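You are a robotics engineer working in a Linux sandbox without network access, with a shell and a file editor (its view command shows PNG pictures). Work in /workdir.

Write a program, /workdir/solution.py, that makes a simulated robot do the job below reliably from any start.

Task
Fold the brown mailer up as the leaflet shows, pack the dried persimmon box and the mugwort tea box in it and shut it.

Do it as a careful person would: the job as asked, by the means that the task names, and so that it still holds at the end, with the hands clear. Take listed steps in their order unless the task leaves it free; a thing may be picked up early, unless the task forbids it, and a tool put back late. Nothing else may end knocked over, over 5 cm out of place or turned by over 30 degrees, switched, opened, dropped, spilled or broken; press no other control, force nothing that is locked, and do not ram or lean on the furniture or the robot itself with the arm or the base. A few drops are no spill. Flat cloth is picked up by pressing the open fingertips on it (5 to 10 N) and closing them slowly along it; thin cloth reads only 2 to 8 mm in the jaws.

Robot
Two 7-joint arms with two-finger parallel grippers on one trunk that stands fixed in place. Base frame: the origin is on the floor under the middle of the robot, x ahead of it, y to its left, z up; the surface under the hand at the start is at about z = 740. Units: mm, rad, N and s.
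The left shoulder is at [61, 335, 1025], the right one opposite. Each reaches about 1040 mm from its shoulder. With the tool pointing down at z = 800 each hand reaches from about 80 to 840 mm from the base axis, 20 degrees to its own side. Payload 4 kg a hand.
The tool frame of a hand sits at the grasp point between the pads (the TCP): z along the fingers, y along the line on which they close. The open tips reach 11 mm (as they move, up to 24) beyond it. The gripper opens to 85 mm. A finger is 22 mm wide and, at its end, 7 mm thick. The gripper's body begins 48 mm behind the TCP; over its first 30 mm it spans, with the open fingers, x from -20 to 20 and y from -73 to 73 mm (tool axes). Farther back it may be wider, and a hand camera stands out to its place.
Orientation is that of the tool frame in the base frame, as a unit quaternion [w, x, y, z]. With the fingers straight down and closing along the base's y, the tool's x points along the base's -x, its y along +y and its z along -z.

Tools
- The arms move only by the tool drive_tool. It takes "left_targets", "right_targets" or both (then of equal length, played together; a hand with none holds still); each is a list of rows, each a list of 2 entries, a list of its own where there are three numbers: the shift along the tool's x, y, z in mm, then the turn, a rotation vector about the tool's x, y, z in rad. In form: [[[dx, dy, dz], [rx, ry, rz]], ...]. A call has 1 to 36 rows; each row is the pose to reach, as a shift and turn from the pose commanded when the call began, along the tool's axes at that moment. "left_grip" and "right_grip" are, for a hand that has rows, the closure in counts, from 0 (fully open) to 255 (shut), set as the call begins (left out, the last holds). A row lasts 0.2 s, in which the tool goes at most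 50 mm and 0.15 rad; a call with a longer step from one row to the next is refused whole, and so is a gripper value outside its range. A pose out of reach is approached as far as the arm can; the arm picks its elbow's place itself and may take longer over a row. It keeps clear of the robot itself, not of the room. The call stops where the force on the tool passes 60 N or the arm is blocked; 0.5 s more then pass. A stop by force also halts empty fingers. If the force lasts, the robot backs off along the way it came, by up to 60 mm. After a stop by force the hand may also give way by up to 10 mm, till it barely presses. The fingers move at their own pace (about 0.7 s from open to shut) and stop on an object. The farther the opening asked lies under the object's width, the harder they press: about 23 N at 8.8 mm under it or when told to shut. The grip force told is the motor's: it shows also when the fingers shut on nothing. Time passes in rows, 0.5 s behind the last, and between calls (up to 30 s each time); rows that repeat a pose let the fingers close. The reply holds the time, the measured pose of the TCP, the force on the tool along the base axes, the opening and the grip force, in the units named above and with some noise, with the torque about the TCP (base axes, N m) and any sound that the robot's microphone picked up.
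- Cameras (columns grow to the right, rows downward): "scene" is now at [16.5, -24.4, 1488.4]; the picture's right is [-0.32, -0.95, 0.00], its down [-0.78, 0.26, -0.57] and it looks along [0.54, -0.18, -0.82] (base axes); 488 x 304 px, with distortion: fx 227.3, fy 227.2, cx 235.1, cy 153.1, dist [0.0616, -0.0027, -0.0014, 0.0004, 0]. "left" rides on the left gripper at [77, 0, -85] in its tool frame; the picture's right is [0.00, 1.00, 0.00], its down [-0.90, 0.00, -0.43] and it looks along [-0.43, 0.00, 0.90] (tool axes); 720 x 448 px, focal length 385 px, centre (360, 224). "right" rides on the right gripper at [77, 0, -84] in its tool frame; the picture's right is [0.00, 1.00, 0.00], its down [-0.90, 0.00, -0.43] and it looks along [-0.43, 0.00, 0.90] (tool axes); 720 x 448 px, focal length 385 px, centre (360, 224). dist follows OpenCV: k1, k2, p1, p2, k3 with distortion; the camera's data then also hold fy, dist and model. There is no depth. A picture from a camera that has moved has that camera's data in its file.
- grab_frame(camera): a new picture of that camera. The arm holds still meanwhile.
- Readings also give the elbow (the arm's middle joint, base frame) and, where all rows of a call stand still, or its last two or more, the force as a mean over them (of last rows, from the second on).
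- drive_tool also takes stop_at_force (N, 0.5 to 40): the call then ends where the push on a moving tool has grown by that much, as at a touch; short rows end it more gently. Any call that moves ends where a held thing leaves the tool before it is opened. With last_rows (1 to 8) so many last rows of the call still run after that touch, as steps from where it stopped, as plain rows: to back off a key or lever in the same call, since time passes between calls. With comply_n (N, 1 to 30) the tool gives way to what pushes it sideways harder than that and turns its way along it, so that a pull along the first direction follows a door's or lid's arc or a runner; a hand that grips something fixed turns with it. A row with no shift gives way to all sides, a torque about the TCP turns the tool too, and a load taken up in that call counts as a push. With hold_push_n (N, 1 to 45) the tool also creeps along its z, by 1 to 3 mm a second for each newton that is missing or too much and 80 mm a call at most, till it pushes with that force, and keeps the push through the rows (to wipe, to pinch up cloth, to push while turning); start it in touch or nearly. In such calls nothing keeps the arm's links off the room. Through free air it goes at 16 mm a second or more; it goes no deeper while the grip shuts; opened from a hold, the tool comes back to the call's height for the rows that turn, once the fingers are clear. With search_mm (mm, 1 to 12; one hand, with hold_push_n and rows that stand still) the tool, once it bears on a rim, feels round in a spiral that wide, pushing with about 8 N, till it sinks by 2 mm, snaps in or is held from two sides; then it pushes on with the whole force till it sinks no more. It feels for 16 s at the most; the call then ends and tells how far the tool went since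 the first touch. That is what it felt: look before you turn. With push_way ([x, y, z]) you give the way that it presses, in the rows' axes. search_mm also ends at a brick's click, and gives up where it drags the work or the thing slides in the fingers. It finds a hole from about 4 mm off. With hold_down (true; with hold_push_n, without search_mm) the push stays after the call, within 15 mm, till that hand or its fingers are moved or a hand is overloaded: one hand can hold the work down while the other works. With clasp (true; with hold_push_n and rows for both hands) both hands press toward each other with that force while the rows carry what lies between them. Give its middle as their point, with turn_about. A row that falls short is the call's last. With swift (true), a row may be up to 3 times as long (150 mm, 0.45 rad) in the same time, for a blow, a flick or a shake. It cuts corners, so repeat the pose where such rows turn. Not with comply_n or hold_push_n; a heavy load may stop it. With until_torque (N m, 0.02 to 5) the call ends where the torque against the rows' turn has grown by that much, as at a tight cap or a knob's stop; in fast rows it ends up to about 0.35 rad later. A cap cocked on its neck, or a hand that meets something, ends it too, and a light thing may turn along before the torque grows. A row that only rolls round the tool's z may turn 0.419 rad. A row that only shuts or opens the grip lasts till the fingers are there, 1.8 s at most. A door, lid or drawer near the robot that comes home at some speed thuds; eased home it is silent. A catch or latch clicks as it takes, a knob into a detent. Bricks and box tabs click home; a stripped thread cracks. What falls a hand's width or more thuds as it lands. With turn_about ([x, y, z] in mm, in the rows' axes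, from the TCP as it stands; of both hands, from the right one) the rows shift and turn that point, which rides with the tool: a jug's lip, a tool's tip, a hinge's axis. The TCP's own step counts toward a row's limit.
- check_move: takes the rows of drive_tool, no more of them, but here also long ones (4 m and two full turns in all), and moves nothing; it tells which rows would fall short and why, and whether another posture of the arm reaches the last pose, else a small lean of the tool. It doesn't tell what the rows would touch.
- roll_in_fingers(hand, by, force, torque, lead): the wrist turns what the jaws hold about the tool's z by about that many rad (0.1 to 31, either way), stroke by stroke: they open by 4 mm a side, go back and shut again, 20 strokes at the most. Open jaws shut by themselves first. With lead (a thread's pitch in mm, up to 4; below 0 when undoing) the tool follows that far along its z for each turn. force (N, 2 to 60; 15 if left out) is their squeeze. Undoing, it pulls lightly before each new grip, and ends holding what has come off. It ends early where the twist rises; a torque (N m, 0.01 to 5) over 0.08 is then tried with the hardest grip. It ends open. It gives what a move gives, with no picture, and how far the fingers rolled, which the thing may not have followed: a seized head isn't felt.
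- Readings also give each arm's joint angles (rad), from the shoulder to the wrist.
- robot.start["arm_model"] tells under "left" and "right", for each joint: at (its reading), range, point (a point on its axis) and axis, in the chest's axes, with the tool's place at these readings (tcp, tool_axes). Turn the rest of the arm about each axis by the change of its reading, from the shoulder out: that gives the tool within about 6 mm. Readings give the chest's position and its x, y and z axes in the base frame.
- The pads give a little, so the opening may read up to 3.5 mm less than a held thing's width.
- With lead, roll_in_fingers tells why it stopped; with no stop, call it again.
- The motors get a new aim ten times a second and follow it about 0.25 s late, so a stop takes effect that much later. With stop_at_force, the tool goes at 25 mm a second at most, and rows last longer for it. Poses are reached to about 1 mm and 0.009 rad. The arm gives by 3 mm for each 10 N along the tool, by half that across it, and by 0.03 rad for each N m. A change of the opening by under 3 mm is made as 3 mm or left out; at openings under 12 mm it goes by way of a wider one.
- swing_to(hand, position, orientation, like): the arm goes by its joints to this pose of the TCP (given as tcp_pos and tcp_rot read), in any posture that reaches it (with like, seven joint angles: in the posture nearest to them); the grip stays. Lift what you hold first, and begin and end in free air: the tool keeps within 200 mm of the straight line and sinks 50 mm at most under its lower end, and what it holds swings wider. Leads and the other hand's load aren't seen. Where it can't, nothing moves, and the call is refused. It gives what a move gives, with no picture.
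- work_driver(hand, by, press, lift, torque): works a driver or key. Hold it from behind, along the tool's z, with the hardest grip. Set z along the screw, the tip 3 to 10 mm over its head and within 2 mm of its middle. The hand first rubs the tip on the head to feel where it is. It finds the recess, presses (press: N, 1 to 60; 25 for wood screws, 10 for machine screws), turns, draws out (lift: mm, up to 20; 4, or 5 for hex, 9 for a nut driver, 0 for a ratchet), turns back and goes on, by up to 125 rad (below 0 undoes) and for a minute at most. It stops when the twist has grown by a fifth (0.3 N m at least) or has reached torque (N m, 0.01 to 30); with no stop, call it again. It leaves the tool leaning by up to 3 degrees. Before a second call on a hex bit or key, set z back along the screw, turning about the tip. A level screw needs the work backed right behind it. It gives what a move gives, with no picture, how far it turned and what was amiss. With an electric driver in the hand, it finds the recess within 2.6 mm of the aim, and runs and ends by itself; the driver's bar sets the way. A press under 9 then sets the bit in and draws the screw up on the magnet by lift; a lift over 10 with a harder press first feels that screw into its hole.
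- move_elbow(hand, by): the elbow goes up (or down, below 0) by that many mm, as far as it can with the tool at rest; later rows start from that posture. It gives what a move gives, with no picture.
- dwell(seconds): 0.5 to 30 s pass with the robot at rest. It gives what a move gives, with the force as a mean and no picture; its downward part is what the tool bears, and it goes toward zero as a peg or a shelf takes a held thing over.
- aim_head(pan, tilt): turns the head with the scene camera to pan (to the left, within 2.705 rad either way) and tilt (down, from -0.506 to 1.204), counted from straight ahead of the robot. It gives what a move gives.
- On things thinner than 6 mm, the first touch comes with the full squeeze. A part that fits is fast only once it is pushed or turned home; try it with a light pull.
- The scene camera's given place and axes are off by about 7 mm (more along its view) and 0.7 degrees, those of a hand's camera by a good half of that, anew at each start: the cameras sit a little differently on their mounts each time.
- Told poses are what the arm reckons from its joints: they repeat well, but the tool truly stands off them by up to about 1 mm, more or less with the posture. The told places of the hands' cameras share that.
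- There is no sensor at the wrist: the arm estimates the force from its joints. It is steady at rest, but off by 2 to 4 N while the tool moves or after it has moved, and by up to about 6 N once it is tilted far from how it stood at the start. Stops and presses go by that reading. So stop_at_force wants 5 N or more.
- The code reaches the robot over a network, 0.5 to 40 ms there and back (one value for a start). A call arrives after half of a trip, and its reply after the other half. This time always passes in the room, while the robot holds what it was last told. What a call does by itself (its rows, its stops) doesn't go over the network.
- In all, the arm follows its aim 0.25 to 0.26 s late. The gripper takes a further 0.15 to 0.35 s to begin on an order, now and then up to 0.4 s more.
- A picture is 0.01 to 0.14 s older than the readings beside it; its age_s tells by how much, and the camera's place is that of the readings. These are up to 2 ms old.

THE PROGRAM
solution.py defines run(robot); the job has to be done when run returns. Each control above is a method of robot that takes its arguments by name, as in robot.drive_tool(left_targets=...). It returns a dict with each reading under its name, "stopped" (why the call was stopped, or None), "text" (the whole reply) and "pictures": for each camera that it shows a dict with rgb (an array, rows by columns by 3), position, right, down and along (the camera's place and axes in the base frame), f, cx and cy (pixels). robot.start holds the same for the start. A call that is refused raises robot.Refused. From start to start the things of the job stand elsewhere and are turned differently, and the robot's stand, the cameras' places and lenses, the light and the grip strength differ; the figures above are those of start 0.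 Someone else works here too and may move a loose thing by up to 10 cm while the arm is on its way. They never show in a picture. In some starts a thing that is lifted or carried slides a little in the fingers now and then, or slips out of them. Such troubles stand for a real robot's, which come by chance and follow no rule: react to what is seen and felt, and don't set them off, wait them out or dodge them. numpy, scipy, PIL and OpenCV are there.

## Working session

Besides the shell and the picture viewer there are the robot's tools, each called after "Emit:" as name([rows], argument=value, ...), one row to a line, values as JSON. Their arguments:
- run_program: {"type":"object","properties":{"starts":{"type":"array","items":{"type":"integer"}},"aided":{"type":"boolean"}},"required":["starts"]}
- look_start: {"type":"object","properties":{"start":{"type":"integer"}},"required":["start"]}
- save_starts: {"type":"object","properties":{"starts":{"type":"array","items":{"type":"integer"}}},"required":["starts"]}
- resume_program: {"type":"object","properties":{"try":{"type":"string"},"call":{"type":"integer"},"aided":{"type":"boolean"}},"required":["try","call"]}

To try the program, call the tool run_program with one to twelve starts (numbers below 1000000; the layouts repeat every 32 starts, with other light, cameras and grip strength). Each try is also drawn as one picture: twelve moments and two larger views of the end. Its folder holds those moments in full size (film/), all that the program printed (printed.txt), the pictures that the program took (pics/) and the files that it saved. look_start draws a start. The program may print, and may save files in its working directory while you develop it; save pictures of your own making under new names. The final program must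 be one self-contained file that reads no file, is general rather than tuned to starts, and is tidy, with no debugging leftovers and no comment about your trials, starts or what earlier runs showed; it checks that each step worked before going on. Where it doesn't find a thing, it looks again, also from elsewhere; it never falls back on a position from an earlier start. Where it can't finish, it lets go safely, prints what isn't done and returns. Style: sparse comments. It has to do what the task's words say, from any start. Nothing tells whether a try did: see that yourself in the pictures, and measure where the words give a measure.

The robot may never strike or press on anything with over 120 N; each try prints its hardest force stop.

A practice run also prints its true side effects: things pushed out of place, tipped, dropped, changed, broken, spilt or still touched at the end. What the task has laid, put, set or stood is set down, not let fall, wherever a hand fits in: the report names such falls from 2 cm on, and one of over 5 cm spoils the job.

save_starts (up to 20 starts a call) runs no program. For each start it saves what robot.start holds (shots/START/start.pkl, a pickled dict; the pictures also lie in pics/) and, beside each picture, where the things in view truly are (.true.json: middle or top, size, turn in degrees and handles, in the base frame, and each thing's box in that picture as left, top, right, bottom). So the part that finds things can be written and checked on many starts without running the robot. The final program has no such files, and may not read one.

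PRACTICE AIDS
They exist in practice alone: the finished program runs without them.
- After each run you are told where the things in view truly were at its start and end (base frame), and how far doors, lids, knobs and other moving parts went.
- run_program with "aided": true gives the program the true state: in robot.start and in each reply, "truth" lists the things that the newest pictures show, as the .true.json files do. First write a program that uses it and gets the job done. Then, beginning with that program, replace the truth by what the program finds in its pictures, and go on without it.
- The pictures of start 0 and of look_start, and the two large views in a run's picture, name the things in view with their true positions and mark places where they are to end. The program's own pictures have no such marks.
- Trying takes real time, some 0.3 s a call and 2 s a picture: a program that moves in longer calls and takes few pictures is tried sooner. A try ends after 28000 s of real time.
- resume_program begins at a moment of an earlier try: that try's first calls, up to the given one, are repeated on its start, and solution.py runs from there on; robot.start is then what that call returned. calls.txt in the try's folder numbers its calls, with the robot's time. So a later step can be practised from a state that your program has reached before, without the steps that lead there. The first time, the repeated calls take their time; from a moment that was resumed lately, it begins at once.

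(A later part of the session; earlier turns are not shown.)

Emit:
run_program(starts=[211,212,213,214,215,216,217,218,219,220,221,222], aided=true)

```text
start 211: the program ran to its end; ended at 918 s after 408 calls; force stops 0; side effects: none; picture: runs/071_start211/film.png
truly, at the start (base frame, mm): brown mailer middle [540.0, -86.0, 741.0], turned -61.0 degrees; dried persimmon box middle [680.0, 295.0, 750.0], turned -90.0 degrees; brown mailer inside top [544.0, -84.0, 743.0], turned -61.0 degrees; mugwort tea box middle [677.0, -364.0, 749.0], turned -92.0 degrees; brown mailer left back ear middle [558.0, 63.0, 741.0], turned to 0.0 degrees (shut 90.0, open 0.0); brown mailer left wall top middle [459.0, 57.0, 741.0], turned to 0.0 degrees (shut 90.0, open 0.0); brown mailer left inner wall middle [443.0, 87.0, 741.0], turned to 0.0 degrees (shut 90.0, open 0.0); brown mailer left outer wall middle [476.0, 27.0, 741.0], turned to -0.0 degrees (shut 90.0, open 0.0); brown mailer left lid wing middle [643.0, 98.0, 741.0], turned to 0.0 degrees (shut 90.0, open 0.0); brown mailer back wall middle [619.0, -42.0, 741.0], turned to -0.0 degrees (shut 90.0, open 0.0); brown mailer left front ear middle [403.0, -24.0, 741.0], turned to -0.0 degrees (shut 90.0, open 0.0); brown mailer lid middle [697.0, 2.0, 741.0], turned to -0.0 degrees (shut 90.0, open 0.0); brown mailer right front ear middle [522.0, -236.0, 741.0], turned to -0.0 degrees (shut 90.0, open 0.0); brown mailer front wall middle [462.0, -131.0, 741.0], turned to 0.0 degrees (shut 90.0, open 0.0); brown mailer tuck flap middle [771.0, 44.0, 741.0], turned to -0.0 degrees (shut 90.0, open 0.0); brown mailer right outer wall middle [604.0, -199.0, 741.0], turned to -0.0 degrees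 (shut 90.0, open 0.0)
truly, at the end (base frame, mm): brown mailer middle [514.0, -10.0, 741.0], turned -88.0 degrees; brown mailer right wall top middle [517.0, -105.0, 805.0], turned to 90.4 degrees (shut 90.0, open 0.0); brown mailer left wall top middle [511.0, 85.0, 805.0], turned to 89.3 degrees (shut 90.0, open 0.0); brown mailer right outer wall middle [518.0, -109.0, 773.0], turned to 89.6 degrees (shut 90.0, open 0.0); brown mailer right lid wing middle [518.0, -95.0, 780.0], turned to 95.1 degrees (shut 90.0, open 0.0); brown mailer left outer wall middle [511.0, 88.0, 773.0], turned to 89.6 degrees (shut 90.0, open 0.0); brown mailer right inner wall middle [517.0, -102.0, 773.0], turned to 89.0 degrees (shut 90.0, open 0.0); brown mailer left lid wing middle [512.0, 74.0, 780.0], turned to 95.4 degrees (shut 90.0, open 0.0); brown mailer left inner wall middle [511.0, 81.0, 774.0], turned to 90.0 degrees (shut 90.0, open 0.0); brown mailer lid middle [515.0, -10.0, 803.0], turned to 90.8 degrees (shut 90.0, open 0.0); brown mailer tuck flap middle [458.0, -12.0, 773.0], turned to 88.8 degrees (shut 90.0, open 0.0); brown mailer front wall middle [455.0, -12.0, 773.0], turned to 89.4 degrees (shut 90.0, open 0.0); brown mailer back wall middle [573.0, -8.0, 773.0], turned to 90.8 degrees (shut 90.0, open 0.0)
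truly, parts that move: brown mailer left back ear turns from 90 (shut) to 0 (open) degrees: 0 at the start, -1.1 to 157.2 on the way, 89.5 at the end; brown mailer left wall top turns from 90 (shut) to 0 (open) degrees: 0 at the start, -0.6 to 98.9 on the way, 89.3 at the end; brown mailer left inner wall turns from 90 (shut) to 0 (open) degrees: 0 at the start, 0 to 112.5 on the way, 90 at the end; brown mailer left outer wall turns from 90 (shut) to 0 (open) degrees: -0 at the start, -0.1 to 90.4 on the way, 89.6 at the end; brown mailer left lid wing turns from 90 (shut) to 0 (open) degrees: 0 at the start, -2 to 170 on the way, 95.4 at the end; brown mailer back wall turns from 90 (shut) to 0 (open) degrees: -0 at the start, -0 to 138.7 on the way, 90.8 at the end; brown mailer left front ear turns from 90 (shut) to 0 (open) degrees: -0 at the start, -0 to 152.7 on the way, 89.5 at the end; brown mailer lid turns from 90 (shut) to 0 (open) degrees: -0 at the start, -18.3 to 91.5 on the way, 90.8 at the end
248 pack the mugwort tea box FAILED the mugwort tea box cannot be got at
262 pack the mugwort tea box NOT DONE
290 pack the mugwort tea box FAILED the mugwort tea box cannot be got at
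304 pack the mugwort tea box NOT DONE
The mailer is folded up, packed and shut.

start 212: the program ran to its end; ended at 774 s after 319 calls; force stops 0; side effects: none; picture: runs/071_start212/film.png
truly, at the start (base frame, mm): brown mailer middle [618.0, 30.0, 741.0], turned -102.0 degrees; dried persimmon box middle [725.0, 336.0, 750.0], turned -87.0 degrees; brown mailer inside top [622.0, 30.0, 743.0], turned -102.0 degrees; mugwort tea box middle [730.0, -325.0, 749.0], turned -90.0 degrees; brown mailer left front ear middle [557.0, 168.0, 741.0], turned to -0.0 degrees (shut 90.0, open 0.0); brown mailer left inner wall middle [661.0, 225.0, 741.0], turned to 0.0 degrees (shut 90.0, open 0.0); brown mailer left wall top middle [653.0, 192.0, 741.0], turned to 0.0 degrees (shut 90.0, open 0.0); brown mailer left outer wall middle [646.0, 157.0, 741.0], turned to -0.0 degrees (shut 90.0, open 0.0); brown mailer front wall middle [530.0, 50.0, 741.0], turned to 0.0 degrees (shut 90.0, open 0.0); brown mailer left back ear middle [731.0, 130.0, 741.0], turned to 0.0 degrees (shut 90.0, open 0.0); brown mailer back wall middle [707.0, 11.0, 741.0], turned to -0.0 degrees (shut 90.0, open 0.0)
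truly, at the end (base frame, mm): brown mailer middle [572.0, 3.0, 741.0], turned -86.0 degrees; brown mailer left wall top middle [566.0, 98.0, 804.0], turned to 91.0 degrees (shut 90.0, open 0.0); brown mailer right wall top middle [579.0, -92.0, 804.0], turned to 90.9 degrees (shut 90.0, open 0.0); brown mailer left outer wall middle [566.0, 102.0, 773.0], turned to 89.6 degrees (shut 90.0, open 0.0); brown mailer right outer wall middle [579.0, -95.0, 773.0], turned to 89.6 degrees (shut 90.0, open 0.0); brown mailer left lid wing middle [567.0, 88.0, 780.0], turned to 94.3 degrees (shut 90.0, open 0.0); brown mailer right lid wing middle [578.0, -82.0, 780.0], turned to 94.0 degrees (shut 90.0, open 0.0); brown mailer left inner wall middle [567.0, 95.0, 773.0], turned to 88.3 degrees (shut 90.0, open 0.0); brown mailer right inner wall middle [578.0, -88.0, 773.0], turned to 88.5 degrees (shut 90.0, open 0.0); brown mailer lid middle [573.0, 3.0, 804.0], turned to 90.0 degrees (shut 90.0, open 0.0); brown mailer tuck flap middle [516.0, 0.0, 775.0], turned to 89.6 degrees (shut 90.0, open 0.0); brown mailer front wall middle [513.0, -1.0, 773.0], turned to 89.4 degrees (shut 90.0, open 0.0); brown mailer back wall middle [631.0, 7.0, 773.0], turned to 90.8 degrees (shut 90.0, open 0.0)
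truly, parts that move: brown mailer left front ear turns from 90 (shut) to 0 (open) degrees: -0 at the start, -0 to 153.5 on the way, 89.5 at the end; brown mailer left inner wall turns from 90 (shut) to 0 (open) degrees: 0 at the start, 0 to 108.4 on the way, 88.3 at the end; brown mailer left wall top turns from 90 (shut) to 0 (open) degrees: 0 at the start, 0 to 97.7 on the way, 91 at the end; brown mailer left outer wall turns from 90 (shut) to 0 (open) degrees: -0 at the start, -0.1 to 90.4 on the way, 89.6 at the end; brown mailer front wall turns from 90 (shut) to 0 (open) degrees: 0 at the start, 0 to 130.5 on the way, 89.4 at the end; brown mailer left back ear turns from 90 (shut) to 0 (open) degrees: 0 at the start, -0.2 to 151.3 on the way, 89.5 at the end; brown mailer back wall turns from 90 (shut) to 0 (open) degrees: -0 at the start, -0 to 134 on the way, 90.8 at the end; brown mailer right inner wall turns from 90 (shut) to 0 (open) degrees: 0 at the start, 0 to 109.3 on the way, 88.5 at the end
The mailer is folded up, packed and shut.

start 213: the program ran to its end; ended at 797 s after 323 calls; force stops 0; side effects: none; picture: runs/071_start213/film.png
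truly, at the start (base frame, mm): brown mailer middle [586.0, -184.0, 741.0], turned -77.0 degrees; dried persimmon box middle [730.0, 195.0, 750.0], turned -90.0 degrees; brown mailer inside top [590.0, -183.0, 743.0], turned -77.0 degrees; mugwort tea box middle [730.0, -475.0, 749.0], turned -90.0 degrees; brown mailer left inner wall middle [541.0, 10.0, 741.0], turned to 0.0 degrees (shut 90.0, open 0.0); brown mailer left wall top middle [549.0, -23.0, 741.0], turned to 0.0 degrees (shut 90.0, open 0.0); brown mailer left outer wall middle [557.0, -57.0, 741.0], turned to -0.0 degrees (shut 90.0, open 0.0); brown mailer right front ear middle [526.0, -322.0, 741.0], turned to -0.0 degrees (shut 90.0, open 0.0); brown mailer left back ear middle [646.0, -46.0, 741.0], turned to 0.0 degrees (shut 90.0, open 0.0); brown mailer right inner wall middle [630.0, -378.0, 741.0], turned to 0.0 degrees (shut 90.0, open 0.0); brown mailer left front ear middle [472.0, -86.0, 741.0], turned to -0.0 degrees (shut 90.0, open 0.0); brown mailer right wall top middle [623.0, -344.0, 741.0], turned to 0.0 degrees (shut 90.0, open 0.0); brown mailer right outer wall middle [615.0, -310.0, 741.0], turned to -0.0 degrees (shut 90.0, open 0.0); brown mailer left lid wing middle [737.0, -36.0, 741.0], turned to 0.0 degrees (shut 90.0, open 0.0); brown mailer front wall middle [498.0, -204.0, 741.0], turned to 0.0 degrees (shut 90.0, open 0.0); brown mailer right back ear middle [700.0, -282.0, 741.0], turned to 0.0 degrees (shut 90.0, open 0.0)
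truly, at the end (base frame, mm): brown mailer middle [570.0, -50.0, 741.0], turned -87.0 degrees; brown mailer left wall top middle [566.0, 45.0, 804.0], turned to 91.4 degrees (shut 90.0, open 0.0); brown mailer right wall top middle [575.0, -145.0, 804.0], turned to 90.6 degrees (shut 90.0, open 0.0); brown mailer left outer wall middle [566.0, 48.0, 773.0], turned to 89.6 degrees (shut 90.0, open 0.0); brown mailer right outer wall middle [575.0, -149.0, 773.0], turned to 89.6 degrees (shut 90.0, open 0.0); brown mailer left lid wing middle [566.0, 35.0, 781.0], turned to 94.0 degrees (shut 90.0, open 0.0); brown mailer right lid wing middle [574.0, -135.0, 781.0], turned to 95.3 degrees (shut 90.0, open 0.0); brown mailer left inner wall middle [566.0, 41.0, 773.0], turned to 87.9 degrees (shut 90.0, open 0.0); brown mailer lid middle [571.0, -50.0, 804.0], turned to 89.2 degrees (shut 90.0, open 0.0); brown mailer tuck flap middle [514.0, -53.0, 776.0], turned to 90.4 degrees (shut 90.0, open 0.0); brown mailer front wall middle [511.0, -53.0, 773.0], turned to 89.4 degrees (shut 90.0, open 0.0); brown mailer back wall middle [629.0, -48.0, 773.0], turned to 90.8 degrees (shut 90.0, open 0.0)
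truly, parts that move: brown mailer left inner wall turns from 90 (shut) to 0 (open) degrees: 0 at the start, 0 to 108.7 on the way, 87.9 at the end; brown mailer left wall top turns from 90 (shut) to 0 (open) degrees: 0 at the start, -0.1 to 98.3 on the way, 91.4 at the end; brown mailer left outer wall turns from 90 (shut) to 0 (open) degrees: -0 at the start, -0.1 to 90.4 on the way, 89.6 at the end; brown mailer right front ear turns from 90 (shut) to 0 (open) degrees: -0 at the start, -0 to 157 on the way, 89.5 at the end; brown mailer left back ear turns from 90 (shut) to 0 (open) degrees: 0 at the start, -1.1 to 152.6 on the way, 89.5 at the end; brown mailer right inner wall turns from 90 (shut) to 0 (open) degrees: 0 at the start, 0 to 107.2 on the way, 88.8 at the end; brown mailer left front ear turns from 90 (shut) to 0 (open) degrees: -0 at the start, -0 to 155.3 on the way, 89.5 at the end; brown mailer right wall top turns from 90 (shut) to 0 (open) degrees: 0 at the start, 0 to 98.9 on the way, 90.6 at the end
The mailer is folded up, packed and shut.

start 214: the program ran to its end; ended at 782 s after 321 calls; force stops 0; side effects: none; picture: runs/071_start214/film.png
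truly, at the start (base frame, mm): brown mailer middle [555.0, -88.0, 741.0], turned -89.0 degrees; dried persimmon box middle [680.0, 295.0, 750.0], turned -90.0 degrees; brown mailer inside top [559.0, -88.0, 743.0], turned -89.0 degrees; mugwort tea box middle [680.0, -375.0, 749.0], turned -90.0 degrees; brown mailer left inner wall middle [551.0, 111.0, 741.0], turned to 0.0 degrees (shut 90.0, open 0.0); brown mailer left wall top middle [552.0, 77.0, 741.0], turned to 0.0 degrees (shut 90.0, open 0.0); brown mailer left outer wall middle [553.0, 42.0, 741.0], turned to -0.0 degrees (shut 90.0, open 0.0); brown mailer left front ear middle [464.0, 31.0, 741.0], turned to -0.0 degrees (shut 90.0, open 0.0); brown mailer left back ear middle [642.0, 35.0, 741.0], turned to 0.0 degrees (shut 90.0, open 0.0); brown mailer right front ear middle [469.0, -211.0, 741.0], turned to -0.0 degrees (shut 90.0, open 0.0); brown mailer front wall middle [465.0, -90.0, 741.0], turned to 0.0 degrees (shut 90.0, open 0.0); brown mailer left lid wing middle [733.0, 26.0, 741.0], turned to 0.0 degrees (shut 90.0, open 0.0); brown mailer right wall top middle [559.0, -253.0, 741.0], turned to 0.0 degrees (shut 90.0, open 0.0); brown mailer right outer wall middle [558.0, -218.0, 741.0], turned to -0.0 degrees (shut 90.0, open 0.0); brown mailer right inner wall middle [560.0, -287.0, 741.0], turned to 0.0 degrees (shut 90.0, open 0.0); brown mailer back wall middle [646.0, -86.0, 741.0], turned to -0.0 degrees (shut 90.0, open 0.0)
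truly, at the end (base frame, mm): brown mailer right wall top middle [528.0, -99.0, 804.0], turned to 90.9 degrees (shut 90.0, open 0.0); brown mailer left wall top middle [514.0, 91.0, 804.0], turned to 90.7 degrees (shut 90.0, open 0.0); brown mailer right outer wall middle [528.0, -103.0, 773.0], turned to 89.6 degrees (shut 90.0, open 0.0); brown mailer left outer wall middle [514.0, 94.0, 773.0], turned to 89.6 degrees (shut 90.0, open 0.0); brown mailer right lid wing middle [527.0, -89.0, 780.0], turned to 95.0 degrees (shut 90.0, open 0.0); brown mailer left lid wing middle [515.0, 81.0, 780.0], turned to 94.4 degrees (shut 90.0, open 0.0); brown mailer right inner wall middle [527.0, -95.0, 773.0], turned to 88.4 degrees (shut 90.0, open 0.0); brown mailer left inner wall middle [514.0, 87.0, 773.0], turned to 88.7 degrees (shut 90.0, open 0.0); brown mailer lid middle [522.0, -4.0, 803.0], turned to 90.5 degrees (shut 90.0, open 0.0); brown mailer tuck flap middle [465.0, -8.0, 774.0], turned to 89.1 degrees (shut 90.0, open 0.0); brown mailer front wall middle [462.0, -9.0, 773.0], turned to 89.4 degrees (shut 90.0, open 0.0); brown mailer back wall middle [579.0, 0.0, 773.0], turned to 90.8 degrees (shut 90.0, open 0.0)
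truly, parts that move: brown mailer left inner wall turns from 90 (shut) to 0 (open) degrees: 0 at the start, 0 to 109.7 on the way, 88.7 at the end; brown mailer left wall top turns from 90 (shut) to 0 (open) degrees: 0 at the start, -0.2 to 94.2 on the way, 90.7 at the end; brown mailer left outer wall turns from 90 (shut) to 0 (open) degrees: -0 at the start, -0.1 to 90.4 on the way, 89.6 at the end; brown mailer left front ear turns from 90 (shut) to 0 (open) degrees: -0 at the start, -0 to 155.4 on the way, 89.5 at the end; brown mailer left back ear turns from 90 (shut) to 0 (open) degrees: 0 at the start, -0.1 to 151.7 on the way, 89.5 at the end; brown mailer right front ear turns from 90 (shut) to 0 (open) degrees: -0 at the start, -0 to 158.7 on the way, 89.5 at the end; brown mailer front wall turns from 90 (shut) to 0 (open) degrees: 0 at the start, 0 to 131.7 on the way, 89.4 at the end; brown mailer left lid wing turns from 90 (shut) to 0 (open) degrees: 0 at the start, 0 to 165.6 on the way, 94.4 at the end
The mailer is folded up, packed and shut.

start 215: the program ran to its end; ended at 782 s after 329 calls; force stops 0; side effects: none; picture: runs/071_start215/film.png
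truly, at the start (base frame, mm): brown mailer middle [568.0, -170.0, 741.0], turned -110.0 degrees; dried persimmon box middle [680.0, 195.0, 750.0], turned -90.0 degrees; brown mailer inside top [572.0, -172.0, 743.0], turned -110.0 degrees; mugwort tea box middle [680.0, -475.0, 749.0], turned -90.0 degrees; brown mailer right inner wall middle [501.0, -358.0, 741.0], turned to 0.0 degrees (shut 90.0, open 0.0); brown mailer right wall top middle [512.0, -325.0, 741.0], turned to 0.0 degrees (shut 90.0, open 0.0); brown mailer right outer wall middle [524.0, -293.0, 741.0], turned to -0.0 degrees (shut 90.0, open 0.0); brown mailer right front ear middle [443.0, -254.0, 741.0], turned to -0.0 degrees (shut 90.0, open 0.0); brown mailer right back ear middle [611.0, -315.0, 741.0], turned to 0.0 degrees (shut 90.0, open 0.0); brown mailer right lid wing middle [700.0, -335.0, 741.0], turned to 0.0 degrees (shut 90.0, open 0.0); brown mailer front wall middle [483.0, -140.0, 741.0], turned to 0.0 degrees (shut 90.0, open 0.0); brown mailer back wall middle [654.0, -201.0, 741.0], turned to -0.0 degrees (shut 90.0, open 0.0); brown mailer lid middle [737.0, -231.0, 741.0], turned to -0.0 degrees (shut 90.0, open 0.0)
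truly, at the end (base frame, mm): brown mailer left wall top middle [511.0, 42.0, 804.0], turned to 90.5 degrees (shut 90.0, open 0.0); brown mailer right wall top middle [524.0, -148.0, 804.0], turned to 90.7 degrees (shut 90.0, open 0.0); brown mailer left outer wall middle [511.0, 46.0, 773.0], turned to 89.6 degrees (shut 90.0, open 0.0); brown mailer right outer wall middle [524.0, -151.0, 773.0], turned to 89.6 degrees (shut 90.0, open 0.0); brown mailer left lid wing middle [512.0, 32.0, 781.0], turned to 94.3 degrees (shut 90.0, open 0.0); brown mailer right lid wing middle [523.0, -138.0, 781.0], turned to 93.8 degrees (shut 90.0, open 0.0); brown mailer left inner wall middle [512.0, 38.0, 773.0], turned to 88.8 degrees (shut 90.0, open 0.0); brown mailer right inner wall middle [524.0, -144.0, 773.0], turned to 88.7 degrees (shut 90.0, open 0.0); brown mailer lid middle [518.0, -53.0, 804.0], turned to 89.8 degrees (shut 90.0, open 0.0); brown mailer tuck flap middle [461.0, -56.0, 775.0], turned to 89.8 degrees (shut 90.0, open 0.0); brown mailer front wall middle [458.0, -57.0, 773.0], turned to 89.4 degrees (shut 90.0, open 0.0); brown mailer back wall middle [576.0, -49.0, 773.0], turned to 90.8 degrees (shut 90.0, open 0.0)
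truly, parts that move: brown mailer right inner wall turns from 90 (shut) to 0 (open) degrees: 0 at the start, 0 to 107.8 on the way, 88.7 at the end; brown mailer right wall top turns from 90 (shut) to 0 (open) degrees: 0 at the start, 0 to 98.9 on the way, 90.7 at the end; brown mailer right outer wall turns from 90 (shut) to 0 (open) degrees: -0 at the start, -0.1 to 90.4 on the way, 89.6 at the end; brown mailer right front ear turns from 90 (shut) to 0 (open) degrees: -0 at the start, -0 to 157 on the way, 89.5 at the end; brown mailer right back ear turns from 90 (shut) to 0 (open) degrees: 0 at the start, -0.9 to 155.4 on the way, 89.5 at the end; brown mailer right lid wing turns from 90 (shut) to 0 (open) degrees: 0 at the start, -27.6 to 164.8 on the way, 93.8 at the end; brown mailer front wall turns from 90 (shut) to 0 (open) degrees: 0 at the start, 0 to 131.5 on the way, 89.4 at the end; brown mailer back wall turns from 90 (shut) to 0 (open) degrees: -0 at the start, -0 to 134.6 on the way, 90.8 at the end
The mailer is folded up, packed and shut.

start 216: the program ran to its end; ended at 796 s after 326 calls; force stops 0; side effects: none; picture: runs/071_start216/film.png
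truly, at the start (base frame, mm): brown mailer middle [565.0, -83.0, 741.0], turned -106.0 degrees; dried persimmon box middle [644.0, 328.0, 750.0], turned -95.0 degrees; brown mailer inside top [569.0, -84.0, 743.0], turned -106.0 degrees; mugwort tea box middle [676.0, -358.0, 749.0], turned -93.0 degrees; brown mailer left front ear middle [512.0, 58.0, 741.0], turned to -0.0 degrees (shut 90.0, open 0.0); brown mailer left inner wall middle [619.0, 109.0, 741.0], turned to 0.0 degrees (shut 90.0, open 0.0); brown mailer left wall top middle [610.0, 76.0, 741.0], turned to 0.0 degrees (shut 90.0, open 0.0); brown mailer left outer wall middle [600.0, 42.0, 741.0], turned to -0.0 degrees (shut 90.0, open 0.0); brown mailer right wall top middle [521.0, -242.0, 741.0], turned to 0.0 degrees (shut 90.0, open 0.0); brown mailer right inner wall middle [512.0, -275.0, 741.0], turned to 0.0 degrees (shut 90.0, open 0.0); brown mailer right outer wall middle [530.0, -208.0, 741.0], turned to -0.0 degrees (shut 90.0, open 0.0); brown mailer right front ear middle [447.0, -176.0, 741.0], turned to -0.0 degrees (shut 90.0, open 0.0); brown mailer left back ear middle [684.0, 10.0, 741.0], turned to 0.0 degrees (shut 90.0, open 0.0); brown mailer front wall middle [478.0, -59.0, 741.0], turned to 0.0 degrees (shut 90.0, open 0.0); brown mailer right back ear middle [619.0, -224.0, 741.0], turned to 0.0 degrees (shut 90.0, open 0.0); brown mailer back wall middle [653.0, -108.0, 741.0], turned to -0.0 degrees (shut 90.0, open 0.0)
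truly, at the end (base frame, mm): brown mailer right wall top middle [525.0, -91.0, 804.0], turned to 91.0 degrees (shut 90.0, open 0.0); brown mailer left wall top middle [515.0, 99.0, 804.0], turned to 91.1 degrees (shut 90.0, open 0.0); brown mailer right outer wall middle [525.0, -95.0, 773.0], turned to 89.6 degrees (shut 90.0, open 0.0); brown mailer left outer wall middle [514.0, 102.0, 773.0], turned to 89.6 degrees (shut 90.0, open 0.0); brown mailer right lid wing middle [525.0, -81.0, 780.0], turned to 94.9 degrees (shut 90.0, open 0.0); brown mailer left lid wing middle [516.0, 89.0, 780.0], turned to 94.9 degrees (shut 90.0, open 0.0); brown mailer right inner wall middle [525.0, -88.0, 773.0], turned to 88.4 degrees (shut 90.0, open 0.0); brown mailer left inner wall middle [515.0, 95.0, 773.0], turned to 88.2 degrees (shut 90.0, open 0.0); brown mailer lid middle [521.0, 4.0, 803.0], turned to 90.4 degrees (shut 90.0, open 0.0); brown mailer tuck flap middle [464.0, 1.0, 774.0], turned to 89.2 degrees (shut 90.0, open 0.0); brown mailer front wall middle [461.0, 0.0, 773.0], turned to 89.4 degrees (shut 90.0, open 0.0); brown mailer back wall middle [578.0, 7.0, 773.0], turned to 90.8 degrees (shut 90.0, open 0.0)
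truly, parts that move: brown mailer left front ear turns from 90 (shut) to 0 (open) degrees: -0 at the start, -0 to 155.1 on the way, 89.5 at the end; brown mailer left inner wall turns from 90 (shut) to 0 (open) degrees: 0 at the start, 0 to 108.9 on the way, 88.2 at the end; brown mailer left wall top turns from 90 (shut) to 0 (open) degrees: 0 at the start, -0.1 to 98.4 on the way, 91.1 at the end; brown mailer left outer wall turns from 90 (shut) to 0 (open) degrees: -0 at the start, -0.1 to 90.4 on the way, 89.6 at the end; brown mailer right wall top turns from 90 (shut) to 0 (open) degrees: 0 at the start, -0.6 to 99.4 on the way, 91 at the end; brown mailer right inner wall turns from 90 (shut) to 0 (open) degrees: 0 at the start, 0 to 108 on the way, 88.4 at the end; brown mailer right outer wall turns from 90 (shut) to 0 (open) degrees: -0 at the start, -0.1 to 90.4 on the way, 89.6 at the end; brown mailer right front ear turns from 90 (shut) to 0 (open) degrees: -0 at the start, -0 to 157 on the way, 89.5 at the end
The mailer is folded up, packed and shut.

start 217: the program ran to its end; ended at 821 s after 329 calls; force stops 0; side effects: none; picture: runs/071_start217/film.png
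truly, at the start (base frame, mm): brown mailer middle [602.0, 36.0, 741.0], turned -115.0 degrees; dried persimmon box middle [680.0, 395.0, 750.0], turned -90.0 degrees; brown mailer inside top [605.0, 34.0, 743.0], turned -115.0 degrees; mugwort tea box middle [677.0, -261.0, 749.0], turned -94.0 degrees; brown mailer left front ear middle [573.0, 184.0, 741.0], turned to -0.0 degrees (shut 90.0, open 0.0); brown mailer right inner wall middle [517.0, -144.0, 741.0], turned to 0.0 degrees (shut 90.0, open 0.0); brown mailer right wall top middle [532.0, -113.0, 741.0], turned to 0.0 degrees (shut 90.0, open 0.0); brown mailer right outer wall middle [546.0, -82.0, 741.0], turned to -0.0 degrees (shut 90.0, open 0.0); brown mailer right back ear middle [631.0, -112.0, 741.0], turned to 0.0 degrees (shut 90.0, open 0.0); brown mailer left inner wall middle [687.0, 216.0, 741.0], turned to 0.0 degrees (shut 90.0, open 0.0); brown mailer left wall top middle [672.0, 185.0, 741.0], turned to 0.0 degrees (shut 90.0, open 0.0); brown mailer right front ear middle [469.0, -36.0, 741.0], turned to -0.0 degrees (shut 90.0, open 0.0); brown mailer left outer wall middle [657.0, 153.0, 741.0], turned to -0.0 degrees (shut 90.0, open 0.0); brown mailer front wall middle [520.0, 74.0, 741.0], turned to 0.0 degrees (shut 90.0, open 0.0); brown mailer right lid wing middle [718.0, -141.0, 741.0], turned to 0.0 degrees (shut 90.0, open 0.0); brown mailer back wall middle [684.0, -3.0, 741.0], turned to -0.0 degrees (shut 90.0, open 0.0)
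truly, at the end (base frame, mm): brown mailer left wall top middle [510.0, 128.0, 804.0], turned to 91.6 degrees (shut 90.0, open 0.0); brown mailer right wall top middle [526.0, -61.0, 805.0], turned to 90.4 degrees (shut 90.0, open 0.0); brown mailer left outer wall middle [510.0, 132.0, 773.0], turned to 89.6 degrees (shut 90.0, open 0.0); brown mailer left lid wing middle [511.0, 118.0, 781.0], turned to 95.7 degrees (shut 90.0, open 0.0); brown mailer right outer wall middle [526.0, -65.0, 773.0], turned to 89.6 degrees (shut 90.0, open 0.0); brown mailer right lid wing middle [525.0, -51.0, 781.0], turned to 95.7 degrees (shut 90.0, open 0.0); brown mailer left inner wall middle [511.0, 125.0, 773.0], turned to 87.8 degrees (shut 90.0, open 0.0); brown mailer lid middle [518.0, 34.0, 804.0], turned to 89.4 degrees (shut 90.0, open 0.0); brown mailer tuck flap middle [462.0, 29.0, 776.0], turned to 90.2 degrees (shut 90.0, open 0.0); brown mailer front wall middle [459.0, 29.0, 773.0], turned to 89.4 degrees (shut 90.0, open 0.0); brown mailer back wall middle [576.0, 38.0, 773.0], turned to 90.8 degrees (shut 90.0, open 0.0)
truly, parts that move: brown mailer left front ear turns from 90 (shut) to 0 (open) degrees: -0 at the start, -0 to 154.2 on the way, 89.5 at the end; brown mailer right inner wall turns from 90 (shut) to 0 (open) degrees: 0 at the start, 0 to 108.4 on the way, 89 at the end; brown mailer right wall top turns from 90 (shut) to 0 (open) degrees: 0 at the start, -0.1 to 98.9 on the way, 90.4 at the end; brown mailer right outer wall turns from 90 (shut) to 0 (open) degrees: -0 at the start, -0.1 to 90.4 on the way, 89.6 at the end; brown mailer right back ear turns from 90 (shut) to 0 (open) degrees: 0 at the start, -3 to 155.3 on the way, 89.5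 at the end; brown mailer left inner wall turns from 90 (shut) to 0 (open) degrees: 0 at the start, 0 to 108.4 on the way, 87.8 at the end; brown mailer left wall top turns from 90 (shut) to 0 (open) degrees: 0 at the start, 0 to 99.2 on the way, 91.6 at the end; brown mailer right front ear turns from 90 (shut) to 0 (open) degrees: -0 at the start, -0 to 155 on the way, 89.5 at the end
The mailer is folded up, packed and shut.

start 218: the program ran to its end; ended at 783 s after 325 calls; force stops 0; side effects: none; picture: runs/071_start218/film.png
truly, at the start (base frame, mm): brown mailer middle [600.0, -165.0, 741.0], turned -87.0 degrees; dried persimmon box middle [730.0, 228.0, 750.0], turned -90.0 degrees; brown mailer inside top [604.0, -164.0, 743.0], turned -87.0 degrees; mugwort tea box middle [730.0, -425.0, 749.0], turned -90.0 degrees; brown mailer right front ear middle [519.0, -291.0, 741.0], turned to -0.0 degrees (shut 90.0, open 0.0); brown mailer right inner wall middle [612.0, -363.0, 741.0], turned to 0.0 degrees (shut 90.0, open 0.0); brown mailer right wall top middle [610.0, -329.0, 741.0], turned to 0.0 degrees (shut 90.0, open 0.0); brown mailer right outer wall middle [608.0, -294.0, 741.0], turned to -0.0 degrees (shut 90.0, open 0.0); brown mailer front wall middle [510.0, -170.0, 741.0], turned to 0.0 degrees (shut 90.0, open 0.0); brown mailer right back ear middle [697.0, -280.0, 741.0], turned to 0.0 degrees (shut 90.0, open 0.0); brown mailer back wall middle [691.0, -159.0, 741.0], turned to -0.0 degrees (shut 90.0, open 0.0); brown mailer right lid wing middle [787.0, -264.0, 741.0], turned to 0.0 degrees (shut 90.0, open 0.0); brown mailer left front ear middle [504.0, -49.0, 741.0], turned to -0.0 degrees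 (shut 90.0, open 0.0); brown mailer left outer wall middle [592.0, -35.0, 741.0], turned to -0.0 degrees (shut 90.0, open 0.0); brown mailer lid middle [779.0, -154.0, 741.0], turned to -0.0 degrees (shut 90.0, open 0.0)
truly, at the end (base frame, mm): brown mailer left wall top middle [570.0, 74.0, 804.0], turned to 91.5 degrees (shut 90.0, open 0.0); brown mailer right wall top middle [583.0, -116.0, 804.0], turned to 90.9 degrees (shut 90.0, open 0.0); brown mailer left outer wall middle [570.0, 77.0, 773.0], turned to 89.6 degrees (shut 90.0, open 0.0); brown mailer right outer wall middle [583.0, -120.0, 773.0], turned to 89.6 degrees (shut 90.0, open 0.0); brown mailer left lid wing middle [572.0, 63.0, 780.0], turned to 95.3 degrees (shut 90.0, open 0.0); brown mailer right lid wing middle [583.0, -106.0, 779.0], turned to 95.0 degrees (shut 90.0, open 0.0); brown mailer left inner wall middle [571.0, 70.0, 773.0], turned to 87.8 degrees (shut 90.0, open 0.0); brown mailer right inner wall middle [582.0, -113.0, 773.0], turned to 88.4 degrees (shut 90.0, open 0.0); brown mailer lid middle [577.0, -21.0, 803.0], turned to 90.8 degrees (shut 90.0, open 0.0); brown mailer tuck flap middle [520.0, -25.0, 773.0], turned to 88.8 degrees (shut 90.0, open 0.0); brown mailer front wall middle [517.0, -25.0, 773.0], turned to 89.4 degrees (shut 90.0, open 0.0); brown mailer back wall middle [635.0, -18.0, 773.0], turned to 90.9 degrees (shut 90.0, open 0.0)
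truly, parts that move: brown mailer right front ear turns from 90 (shut) to 0 (open) degrees: -0 at the start, -0 to 156.8 on the way, 89.5 at the end; brown mailer right inner wall turns from 90 (shut) to 0 (open) degrees: 0 at the start, 0 to 109.5 on the way, 88.4 at the end; brown mailer right wall top turns from 90 (shut) to 0 (open) degrees: 0 at the start, 0 to 99.2 on the way, 90.9 at the end; brown mailer right outer wall turns from 90 (shut) to 0 (open) degrees: -0 at the start, -0.1 to 90.4 on the way, 89.6 at the end; brown mailer front wall turns from 90 (shut) to 0 (open) degrees: 0 at the start, 0 to 129.6 on the way, 89.4 at the end; brown mailer right back ear turns from 90 (shut) to 0 (open) degrees: 0 at the start, -4.3 to 156 on the way, 89.5 at the end; brown mailer back wall turns from 90 (shut) to 0 (open) degrees: -0 at the start, -0 to 136.8 on the way, 90.9 at the end; brown mailer right lid wing turns from 90 (shut) to 0 (open) degrees: 0 at the start, -29.3 to 166.2 on the way, 95 at the end
The mailer is folded up, packed and shut.

start 219: the program ran to its end; ended at 794 s after 325 calls; force stops 0; side effects: none; picture: runs/071_start219/film.png
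truly, at the start (base frame, mm): brown mailer middle [607.0, -15.0, 741.0], turned -99.0 degrees; dried persimmon box middle [703.0, 323.0, 750.0], turned -90.0 degrees; brown mailer inside top [611.0, -16.0, 743.0], turned -99.0 degrees; mugwort tea box middle [730.0, -375.0, 749.0], turned -90.0 degrees; brown mailer right inner wall middle [577.0, -212.0, 741.0], turned to 0.0 degrees (shut 90.0, open 0.0); brown mailer right wall top middle [582.0, -178.0, 741.0], turned to 0.0 degrees (shut 90.0, open 0.0); brown mailer right front ear middle [501.0, -121.0, 741.0], turned to -0.0 degrees (shut 90.0, open 0.0); brown mailer right outer wall middle [587.0, -144.0, 741.0], turned to -0.0 degrees (shut 90.0, open 0.0); brown mailer right back ear middle [677.0, -149.0, 741.0], turned to 0.0 degrees (shut 90.0, open 0.0); brown mailer left front ear middle [538.0, 118.0, 741.0], turned to -0.0 degrees (shut 90.0, open 0.0); brown mailer front wall middle [518.0, -1.0, 741.0], turned to 0.0 degrees (shut 90.0, open 0.0); brown mailer left outer wall middle [627.0, 113.0, 741.0], turned to -0.0 degrees (shut 90.0, open 0.0); brown mailer left wall top middle [633.0, 148.0, 741.0], turned to 0.0 degrees (shut 90.0, open 0.0); brown mailer left inner wall middle [638.0, 182.0, 741.0], turned to 0.0 degrees (shut 90.0, open 0.0); brown mailer back wall middle [697.0, -29.0, 741.0], turned to -0.0 degrees (shut 90.0, open 0.0); brown mailer right lid wing middle [768.0, -152.0, 741.0], turned to 0.0 degrees (shut 90.0, open 0.0)
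truly, at the end (base frame, mm): brown mailer middle [571.0, -2.0, 741.0], turned -85.0 degrees; brown mailer left wall top middle [564.0, 93.0, 804.0], turned to 90.7 degrees (shut 90.0, open 0.0); brown mailer right wall top middle [579.0, -97.0, 804.0], turned to 91.0 degrees (shut 90.0, open 0.0); brown mailer left outer wall middle [563.0, 97.0, 773.0], turned to 89.6 degrees (shut 90.0, open 0.0); brown mailer right outer wall middle [579.0, -100.0, 773.0], turned to 89.6 degrees (shut 90.0, open 0.0); brown mailer left lid wing middle [565.0, 83.0, 780.0], turned to 95.6 degrees (shut 90.0, open 0.0); brown mailer right lid wing middle [578.0, -86.0, 780.0], turned to 94.8 degrees (shut 90.0, open 0.0); brown mailer left inner wall middle [564.0, 89.0, 773.0], turned to 88.6 degrees (shut 90.0, open 0.0); brown mailer right inner wall middle [579.0, -93.0, 773.0], turned to 88.4 degrees (shut 90.0, open 0.0); brown mailer lid middle [572.0, -2.0, 804.0], turned to 90.0 degrees (shut 90.0, open 0.0); brown mailer tuck flap middle [515.0, -6.0, 775.0], turned to 89.6 degrees (shut 90.0, open 0.0); brown mailer front wall middle [512.0, -6.0, 773.0], turned to 89.4 degrees (shut 90.0, open 0.0); brown mailer back wall middle [630.0, 3.0, 773.0], turned to 90.8 degrees (shut 90.0, open 0.0)
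truly, parts that move: brown mailer right inner wall turns from 90 (shut) to 0 (open) degrees: 0 at the start, 0 to 107.4 on the way, 88.4 at the end; brown mailer right wall top turns from 90 (shut) to 0 (open) degrees: 0 at the start, 0 to 99.4 on the way, 91 at the end; brown mailer right front ear turns from 90 (shut) to 0 (open) degrees: -0 at the start, -0 to 156.4 on the way, 89.5 at the end; brown mailer right outer wall turns from 90 (shut) to 0 (open) degrees: -0 at the start, -0.1 to 90.4 on the way, 89.6 at the end; brown mailer right back ear turns from 90 (shut) to 0 (open) degrees: 0 at the start, -0.4 to 155.6 on the way, 89.5 at the end; brown mailer left front ear turns from 90 (shut) to 0 (open) degrees: -0 at the start, -0 to 154.9 on the way, 89.5 at the end; brown mailer front wall turns from 90 (shut) to 0 (open) degrees: 0 at the start, 0 to 129.6 on the way, 89.4 at the end; brown mailer left outer wall turns from 90 (shut) to 0 (open) degrees: -0 at the start, -0.1 to 90.4 on the way, 89.6 at the end
The mailer is folded up, packed and shut.

start 220: the program ran to its end; ended at 763 s after 321 calls; force stops 0; side effects: none; picture: runs/071_start220/film.png
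truly, at the start (base frame, mm): brown mailer middle [545.0, -153.0, 741.0], turned -102.0 degrees; dried persimmon box middle [680.0, 245.0, 750.0], turned -90.0 degrees; brown mailer inside top [548.0, -154.0, 743.0], turned -102.0 degrees; mugwort tea box middle [680.0, -425.0, 749.0], turned -90.0 degrees; brown mailer right inner wall middle [502.0, -348.0, 741.0], turned to 0.0 degrees (shut 90.0, open 0.0); brown mailer right wall top middle [509.0, -314.0, 741.0], turned to 0.0 degrees (shut 90.0, open 0.0); brown mailer right outer wall middle [517.0, -280.0, 741.0], turned to -0.0 degrees (shut 90.0, open 0.0); brown mailer right back ear middle [606.0, -291.0, 741.0], turned to 0.0 degrees (shut 90.0, open 0.0); brown mailer right front ear middle [431.0, -252.0, 741.0], turned to -0.0 degrees (shut 90.0, open 0.0); brown mailer right lid wing middle [697.0, -300.0, 741.0], turned to 0.0 degrees (shut 90.0, open 0.0); brown mailer back wall middle [633.0, -173.0, 741.0], turned to -0.0 degrees (shut 90.0, open 0.0); brown mailer front wall middle [456.0, -134.0, 741.0], turned to 0.0 degrees (shut 90.0, open 0.0); brown mailer lid middle [720.0, -192.0, 741.0], turned to -0.0 degrees (shut 90.0, open 0.0); brown mailer tuck flap middle [803.0, -210.0, 741.0], turned to -0.0 degrees (shut 90.0, open 0.0); brown mailer left back ear middle [658.0, -54.0, 741.0], turned to 0.0 degrees (shut 90.0, open 0.0); brown mailer left outer wall middle [573.0, -26.0, 741.0], turned to -0.0 degrees (shut 90.0, open 0.0)
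truly, at the end (base frame, mm): brown mailer middle [519.0, -6.0, 741.0], turned -88.0 degrees; brown mailer left wall top middle [516.0, 89.0, 804.0], turned to 91.1 degrees (shut 90.0, open 0.0); brown mailer right wall top middle [521.0, -101.0, 805.0], turned to 90.3 degrees (shut 90.0, open 0.0); brown mailer left outer wall middle [516.0, 92.0, 773.0], turned to 89.6 degrees (shut 90.0, open 0.0); brown mailer right outer wall middle [522.0, -105.0, 773.0], turned to 89.6 degrees (shut 90.0, open 0.0); brown mailer left lid wing middle [517.0, 78.0, 781.0], turned to 95.7 degrees (shut 90.0, open 0.0); brown mailer right lid wing middle [521.0, -92.0, 780.0], turned to 94.0 degrees (shut 90.0, open 0.0); brown mailer left inner wall middle [516.0, 85.0, 773.0], turned to 88.2 degrees (shut 90.0, open 0.0); brown mailer right inner wall middle [521.0, -98.0, 773.0], turned to 89.1 degrees (shut 90.0, open 0.0); brown mailer lid middle [520.0, -6.0, 804.0], turned to 89.9 degrees (shut 90.0, open 0.0); brown mailer tuck flap middle [463.0, -8.0, 775.0], turned to 89.8 degrees (shut 90.0, open 0.0); brown mailer front wall middle [460.0, -8.0, 773.0], turned to 89.4 degrees (shut 90.0, open 0.0); brown mailer back wall middle [577.0, -5.0, 773.0], turned to 90.8 degrees (shut 90.0, open 0.0)
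truly, parts that move: brown mailer right inner wall turns from 90 (shut) to 0 (open) degrees: 0 at the start, 0 to 109.4 on the way, 89.1 at the end; brown mailer right wall top turns from 90 (shut) to 0 (open) degrees: 0 at the start, -0.1 to 98.9 on the way, 90.3 at the end; brown mailer right outer wall turns from 90 (shut) to 0 (open) degrees: -0 at the start, -0.1 to 90.4 on the way, 89.6 at the end; brown mailer right back ear turns from 90 (shut) to 0 (open) degrees: 0 at the start, -3.9 to 155.8 on the way, 89.5 at the end; brown mailer right front ear turns from 90 (shut) to 0 (open) degrees: -0 at the start, -0 to 157.2 on the way, 89.5 at the end; brown mailer right lid wing turns from 90 (shut) to 0 (open) degrees: 0 at the start, -30.6 to 164.8 on the way, 94 at the end; brown mailer back wall turns from 90 (shut) to 0 (open) degrees: -0 at the start, -0 to 136.5 on the way, 90.8 at the end; brown mailer front wall turns from 90 (shut) to 0 (open) degrees: 0 at the start, 0 to 131.8 on the way, 89.4 at the end
The mailer is folded up, packed and shut.

start 221: the program ran to its end; ended at 783 s after 324 calls; force stops 0; side effects: none; picture: runs/071_start221/film.png
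truly, at the start (base frame, mm): brown mailer middle [594.0, -39.0, 741.0], turned -69.0 degrees; dried persimmon box middle [641.0, 375.0, 750.0], turned -89.0 degrees; brown mailer inside top [598.0, -38.0, 743.0], turned -69.0 degrees; mugwort tea box middle [680.0, -325.0, 749.0], turned -90.0 degrees; brown mailer right front ear middle [555.0, -185.0, 741.0], turned to -0.0 degrees (shut 90.0, open 0.0); brown mailer left inner wall middle [523.0, 146.0, 741.0], turned to 0.0 degrees (shut 90.0, open 0.0); brown mailer left wall top middle [535.0, 114.0, 741.0], turned to 0.0 degrees (shut 90.0, open 0.0); brown mailer front wall middle [510.0, -72.0, 741.0], turned to 0.0 degrees (shut 90.0, open 0.0); brown mailer right outer wall middle [641.0, -161.0, 741.0], turned to -0.0 degrees (shut 90.0, open 0.0); brown mailer left outer wall middle [548.0, 82.0, 741.0], turned to -0.0 degrees (shut 90.0, open 0.0); brown mailer right wall top middle [654.0, -193.0, 741.0], turned to 0.0 degrees (shut 90.0, open 0.0); brown mailer right inner wall middle [666.0, -225.0, 741.0], turned to 0.0 degrees (shut 90.0, open 0.0); brown mailer left back ear middle [634.0, 106.0, 741.0], turned to 0.0 degrees (shut 90.0, open 0.0); brown mailer left front ear middle [467.0, 42.0, 741.0], turned to -0.0 degrees (shut 90.0, open 0.0); brown mailer right back ear middle [721.0, -120.0, 741.0], turned to 0.0 degrees (shut 90.0, open 0.0); brown mailer left lid wing middle [723.0, 128.0, 741.0], turned to 0.0 degrees (shut 90.0, open 0.0)
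truly, at the end (base frame, mm): brown mailer middle [523.0, -5.0, 741.0], turned -86.0 degrees; brown mailer left wall top middle [517.0, 90.0, 804.0], turned to 91.6 degrees (shut 90.0, open 0.0); brown mailer right wall top middle [529.0, -100.0, 804.0], turned to 90.7 degrees (shut 90.0, open 0.0); brown mailer left outer wall middle [517.0, 94.0, 773.0], turned to 89.6 degrees (shut 90.0, open 0.0); brown mailer right outer wall middle [530.0, -103.0, 773.0], turned to 89.6 degrees (shut 90.0, open 0.0); brown mailer left lid wing middle [519.0, 81.0, 780.0], turned to 93.9 degrees (shut 90.0, open 0.0); brown mailer right lid wing middle [529.0, -90.0, 780.0], turned to 94.0 degrees (shut 90.0, open 0.0); brown mailer left inner wall middle [518.0, 86.0, 773.0], turned to 87.7 degrees (shut 90.0, open 0.0); brown mailer right inner wall middle [529.0, -96.0, 773.0], turned to 88.7 degrees (shut 90.0, open 0.0); brown mailer lid middle [524.0, -5.0, 803.0], turned to 90.6 degrees (shut 90.0, open 0.0); brown mailer tuck flap middle [467.0, -8.0, 773.0], turned to 89.0 degrees (shut 90.0, open 0.0); brown mailer front wall middle [464.0, -9.0, 773.0], turned to 89.4 degrees (shut 90.0, open 0.0); brown mailer back wall middle [582.0, -1.0, 773.0], turned to 90.8 degrees (shut 90.0, open 0.0)
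truly, parts that move: brown mailer right front ear turns from 90 (shut) to 0 (open) degrees: -0 at the start, -0 to 157.2 on the way, 89.5 at the end; brown mailer left inner wall turns from 90 (shut) to 0 (open) degrees: 0 at the start, 0 to 110.2 on the way, 87.7 at the end; brown mailer left wall top turns from 90 (shut) to 0 (open) degrees: 0 at the start, -0.7 to 99 on the way, 91.6 at the end; brown mailer front wall turns from 90 (shut) to 0 (open) degrees: 0 at the start, 0 to 131 on the way, 89.4 at the end; brown mailer right outer wall turns from 90 (shut) to 0 (open) degrees: -0 at the start, -0.1 to 90.4 on the way, 89.6 at the end; brown mailer left outer wall turns from 90 (shut) to 0 (open) degrees: -0 at the start, -0.1 to 90.4 on the way, 89.6 at the end; brown mailer right wall top turns from 90 (shut) to 0 (open) degrees: 0 at the start, 0 to 99.1 on the way, 90.7 at the end; brown mailer right inner wall turns from 90 (shut) to 0 (open) degrees: 0 at the start, 0 to 107.9 on the way, 88.7 at the end
The mailer is folded up, packed and shut.

start 222: the program ran to its end; ended at 787 s after 315 calls; force stops 0; side effects: none; picture: runs/071_start222/film.png
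truly, at the start (base frame, mm): brown mailer middle [568.0, -64.0, 741.0], turned -68.0 degrees; dried persimmon box middle [648.0, 320.0, 750.0], turned -93.0 degrees; brown mailer inside top [572.0, -62.0, 743.0], turned -68.0 degrees; mugwort tea box middle [676.0, -355.0, 749.0], turned -86.0 degrees; brown mailer left inner wall middle [493.0, 121.0, 741.0], turned to 0.0 degrees (shut 90.0, open 0.0); brown mailer right front ear middle [531.0, -209.0, 741.0], turned to -0.0 degrees (shut 90.0, open 0.0); brown mailer left wall top middle [506.0, 89.0, 741.0], turned to 0.0 degrees (shut 90.0, open 0.0); brown mailer left outer wall middle [519.0, 57.0, 741.0], turned to -0.0 degrees (shut 90.0, open 0.0); brown mailer left front ear middle [440.0, 15.0, 741.0], turned to -0.0 degrees (shut 90.0, open 0.0); brown mailer right wall top middle [630.0, -216.0, 741.0], turned to 0.0 degrees (shut 90.0, open 0.0); brown mailer right outer wall middle [617.0, -184.0, 741.0], turned to -0.0 degrees (shut 90.0, open 0.0); brown mailer front wall middle [485.0, -98.0, 741.0], turned to 0.0 degrees (shut 90.0, open 0.0); brown mailer right inner wall middle [643.0, -248.0, 741.0], turned to 0.0 degrees (shut 90.0, open 0.0); brown mailer left back ear middle [605.0, 82.0, 741.0], turned to 0.0 degrees (shut 90.0, open 0.0); brown mailer right back ear middle [697.0, -142.0, 741.0], turned to 0.0 degrees (shut 90.0, open 0.0); brown mailer left lid wing middle [694.0, 106.0, 741.0], turned to 0.0 degrees (shut 90.0, open 0.0)
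truly, at the end (base frame, mm): brown mailer middle [520.0, -10.0, 741.0], turned -90.0 degrees; brown mailer left wall top middle [521.0, 85.0, 804.0], turned to 91.2 degrees (shut 90.0, open 0.0); brown mailer right wall top middle [520.0, -105.0, 805.0], turned to 90.1 degrees (shut 90.0, open 0.0); brown mailer left outer wall middle [521.0, 88.0, 773.0], turned to 89.6 degrees (shut 90.0, open 0.0); brown mailer left lid wing middle [521.0, 75.0, 781.0], turned to 95.7 degrees (shut 90.0, open 0.0); brown mailer right outer wall middle [520.0, -109.0, 773.0], turned to 89.6 degrees (shut 90.0, open 0.0); brown mailer right lid wing middle [520.0, -95.0, 781.0], turned to 94.1 degrees (shut 90.0, open 0.0); brown mailer left inner wall middle [521.0, 81.0, 773.0], turned to 88.2 degrees (shut 90.0, open 0.0); brown mailer lid middle [521.0, -10.0, 804.0], turned to 89.5 degrees (shut 90.0, open 0.0); brown mailer tuck flap middle [464.0, -10.0, 776.0], turned to 90.1 degrees (shut 90.0, open 0.0); brown mailer front wall middle [461.0, -10.0, 773.0], turned to 89.4 degrees (shut 90.0, open 0.0); brown mailer back wall middle [579.0, -11.0, 773.0], turned to 90.8 degrees (shut 90.0, open 0.0)
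truly, parts that move: brown mailer left inner wall turns from 90 (shut) to 0 (open) degrees: 0 at the start, 0 to 109.9 on the way, 88.2 at the end; brown mailer right front ear turns from 90 (shut) to 0 (open) degrees: -0 at the start, -0 to 156.6 on the way, 89.5 at the end; brown mailer left wall top turns from 90 (shut) to 0 (open) degrees: 0 at the start, -0.6 to 99 on the way, 91.2 at the end; brown mailer left outer wall turns from 90 (shut) to 0 (open) degrees: -0 at the start, -0.1 to 90.4 on the way, 89.6 at the end; brown mailer left front ear turns from 90 (shut) to 0 (open) degrees: -0 at the start, -0 to 157.2 on the way, 89.5 at the end; brown mailer right wall top turns from 90 (shut) to 0 (open) degrees: 0 at the start, 0 to 98.9 on the way, 90.1 at the end; brown mailer right outer wall turns from 90 (shut) to 0 (open) degrees: -0 at the start, -0.1 to 90.4 on the way, 89.6 at the end; brown mailer front wall turns from 90 (shut) to 0 (open) degrees: 0 at the start, 0 to 130.6 on the way, 89.4 at the end
The mailer is folded up, packed and shut.
```

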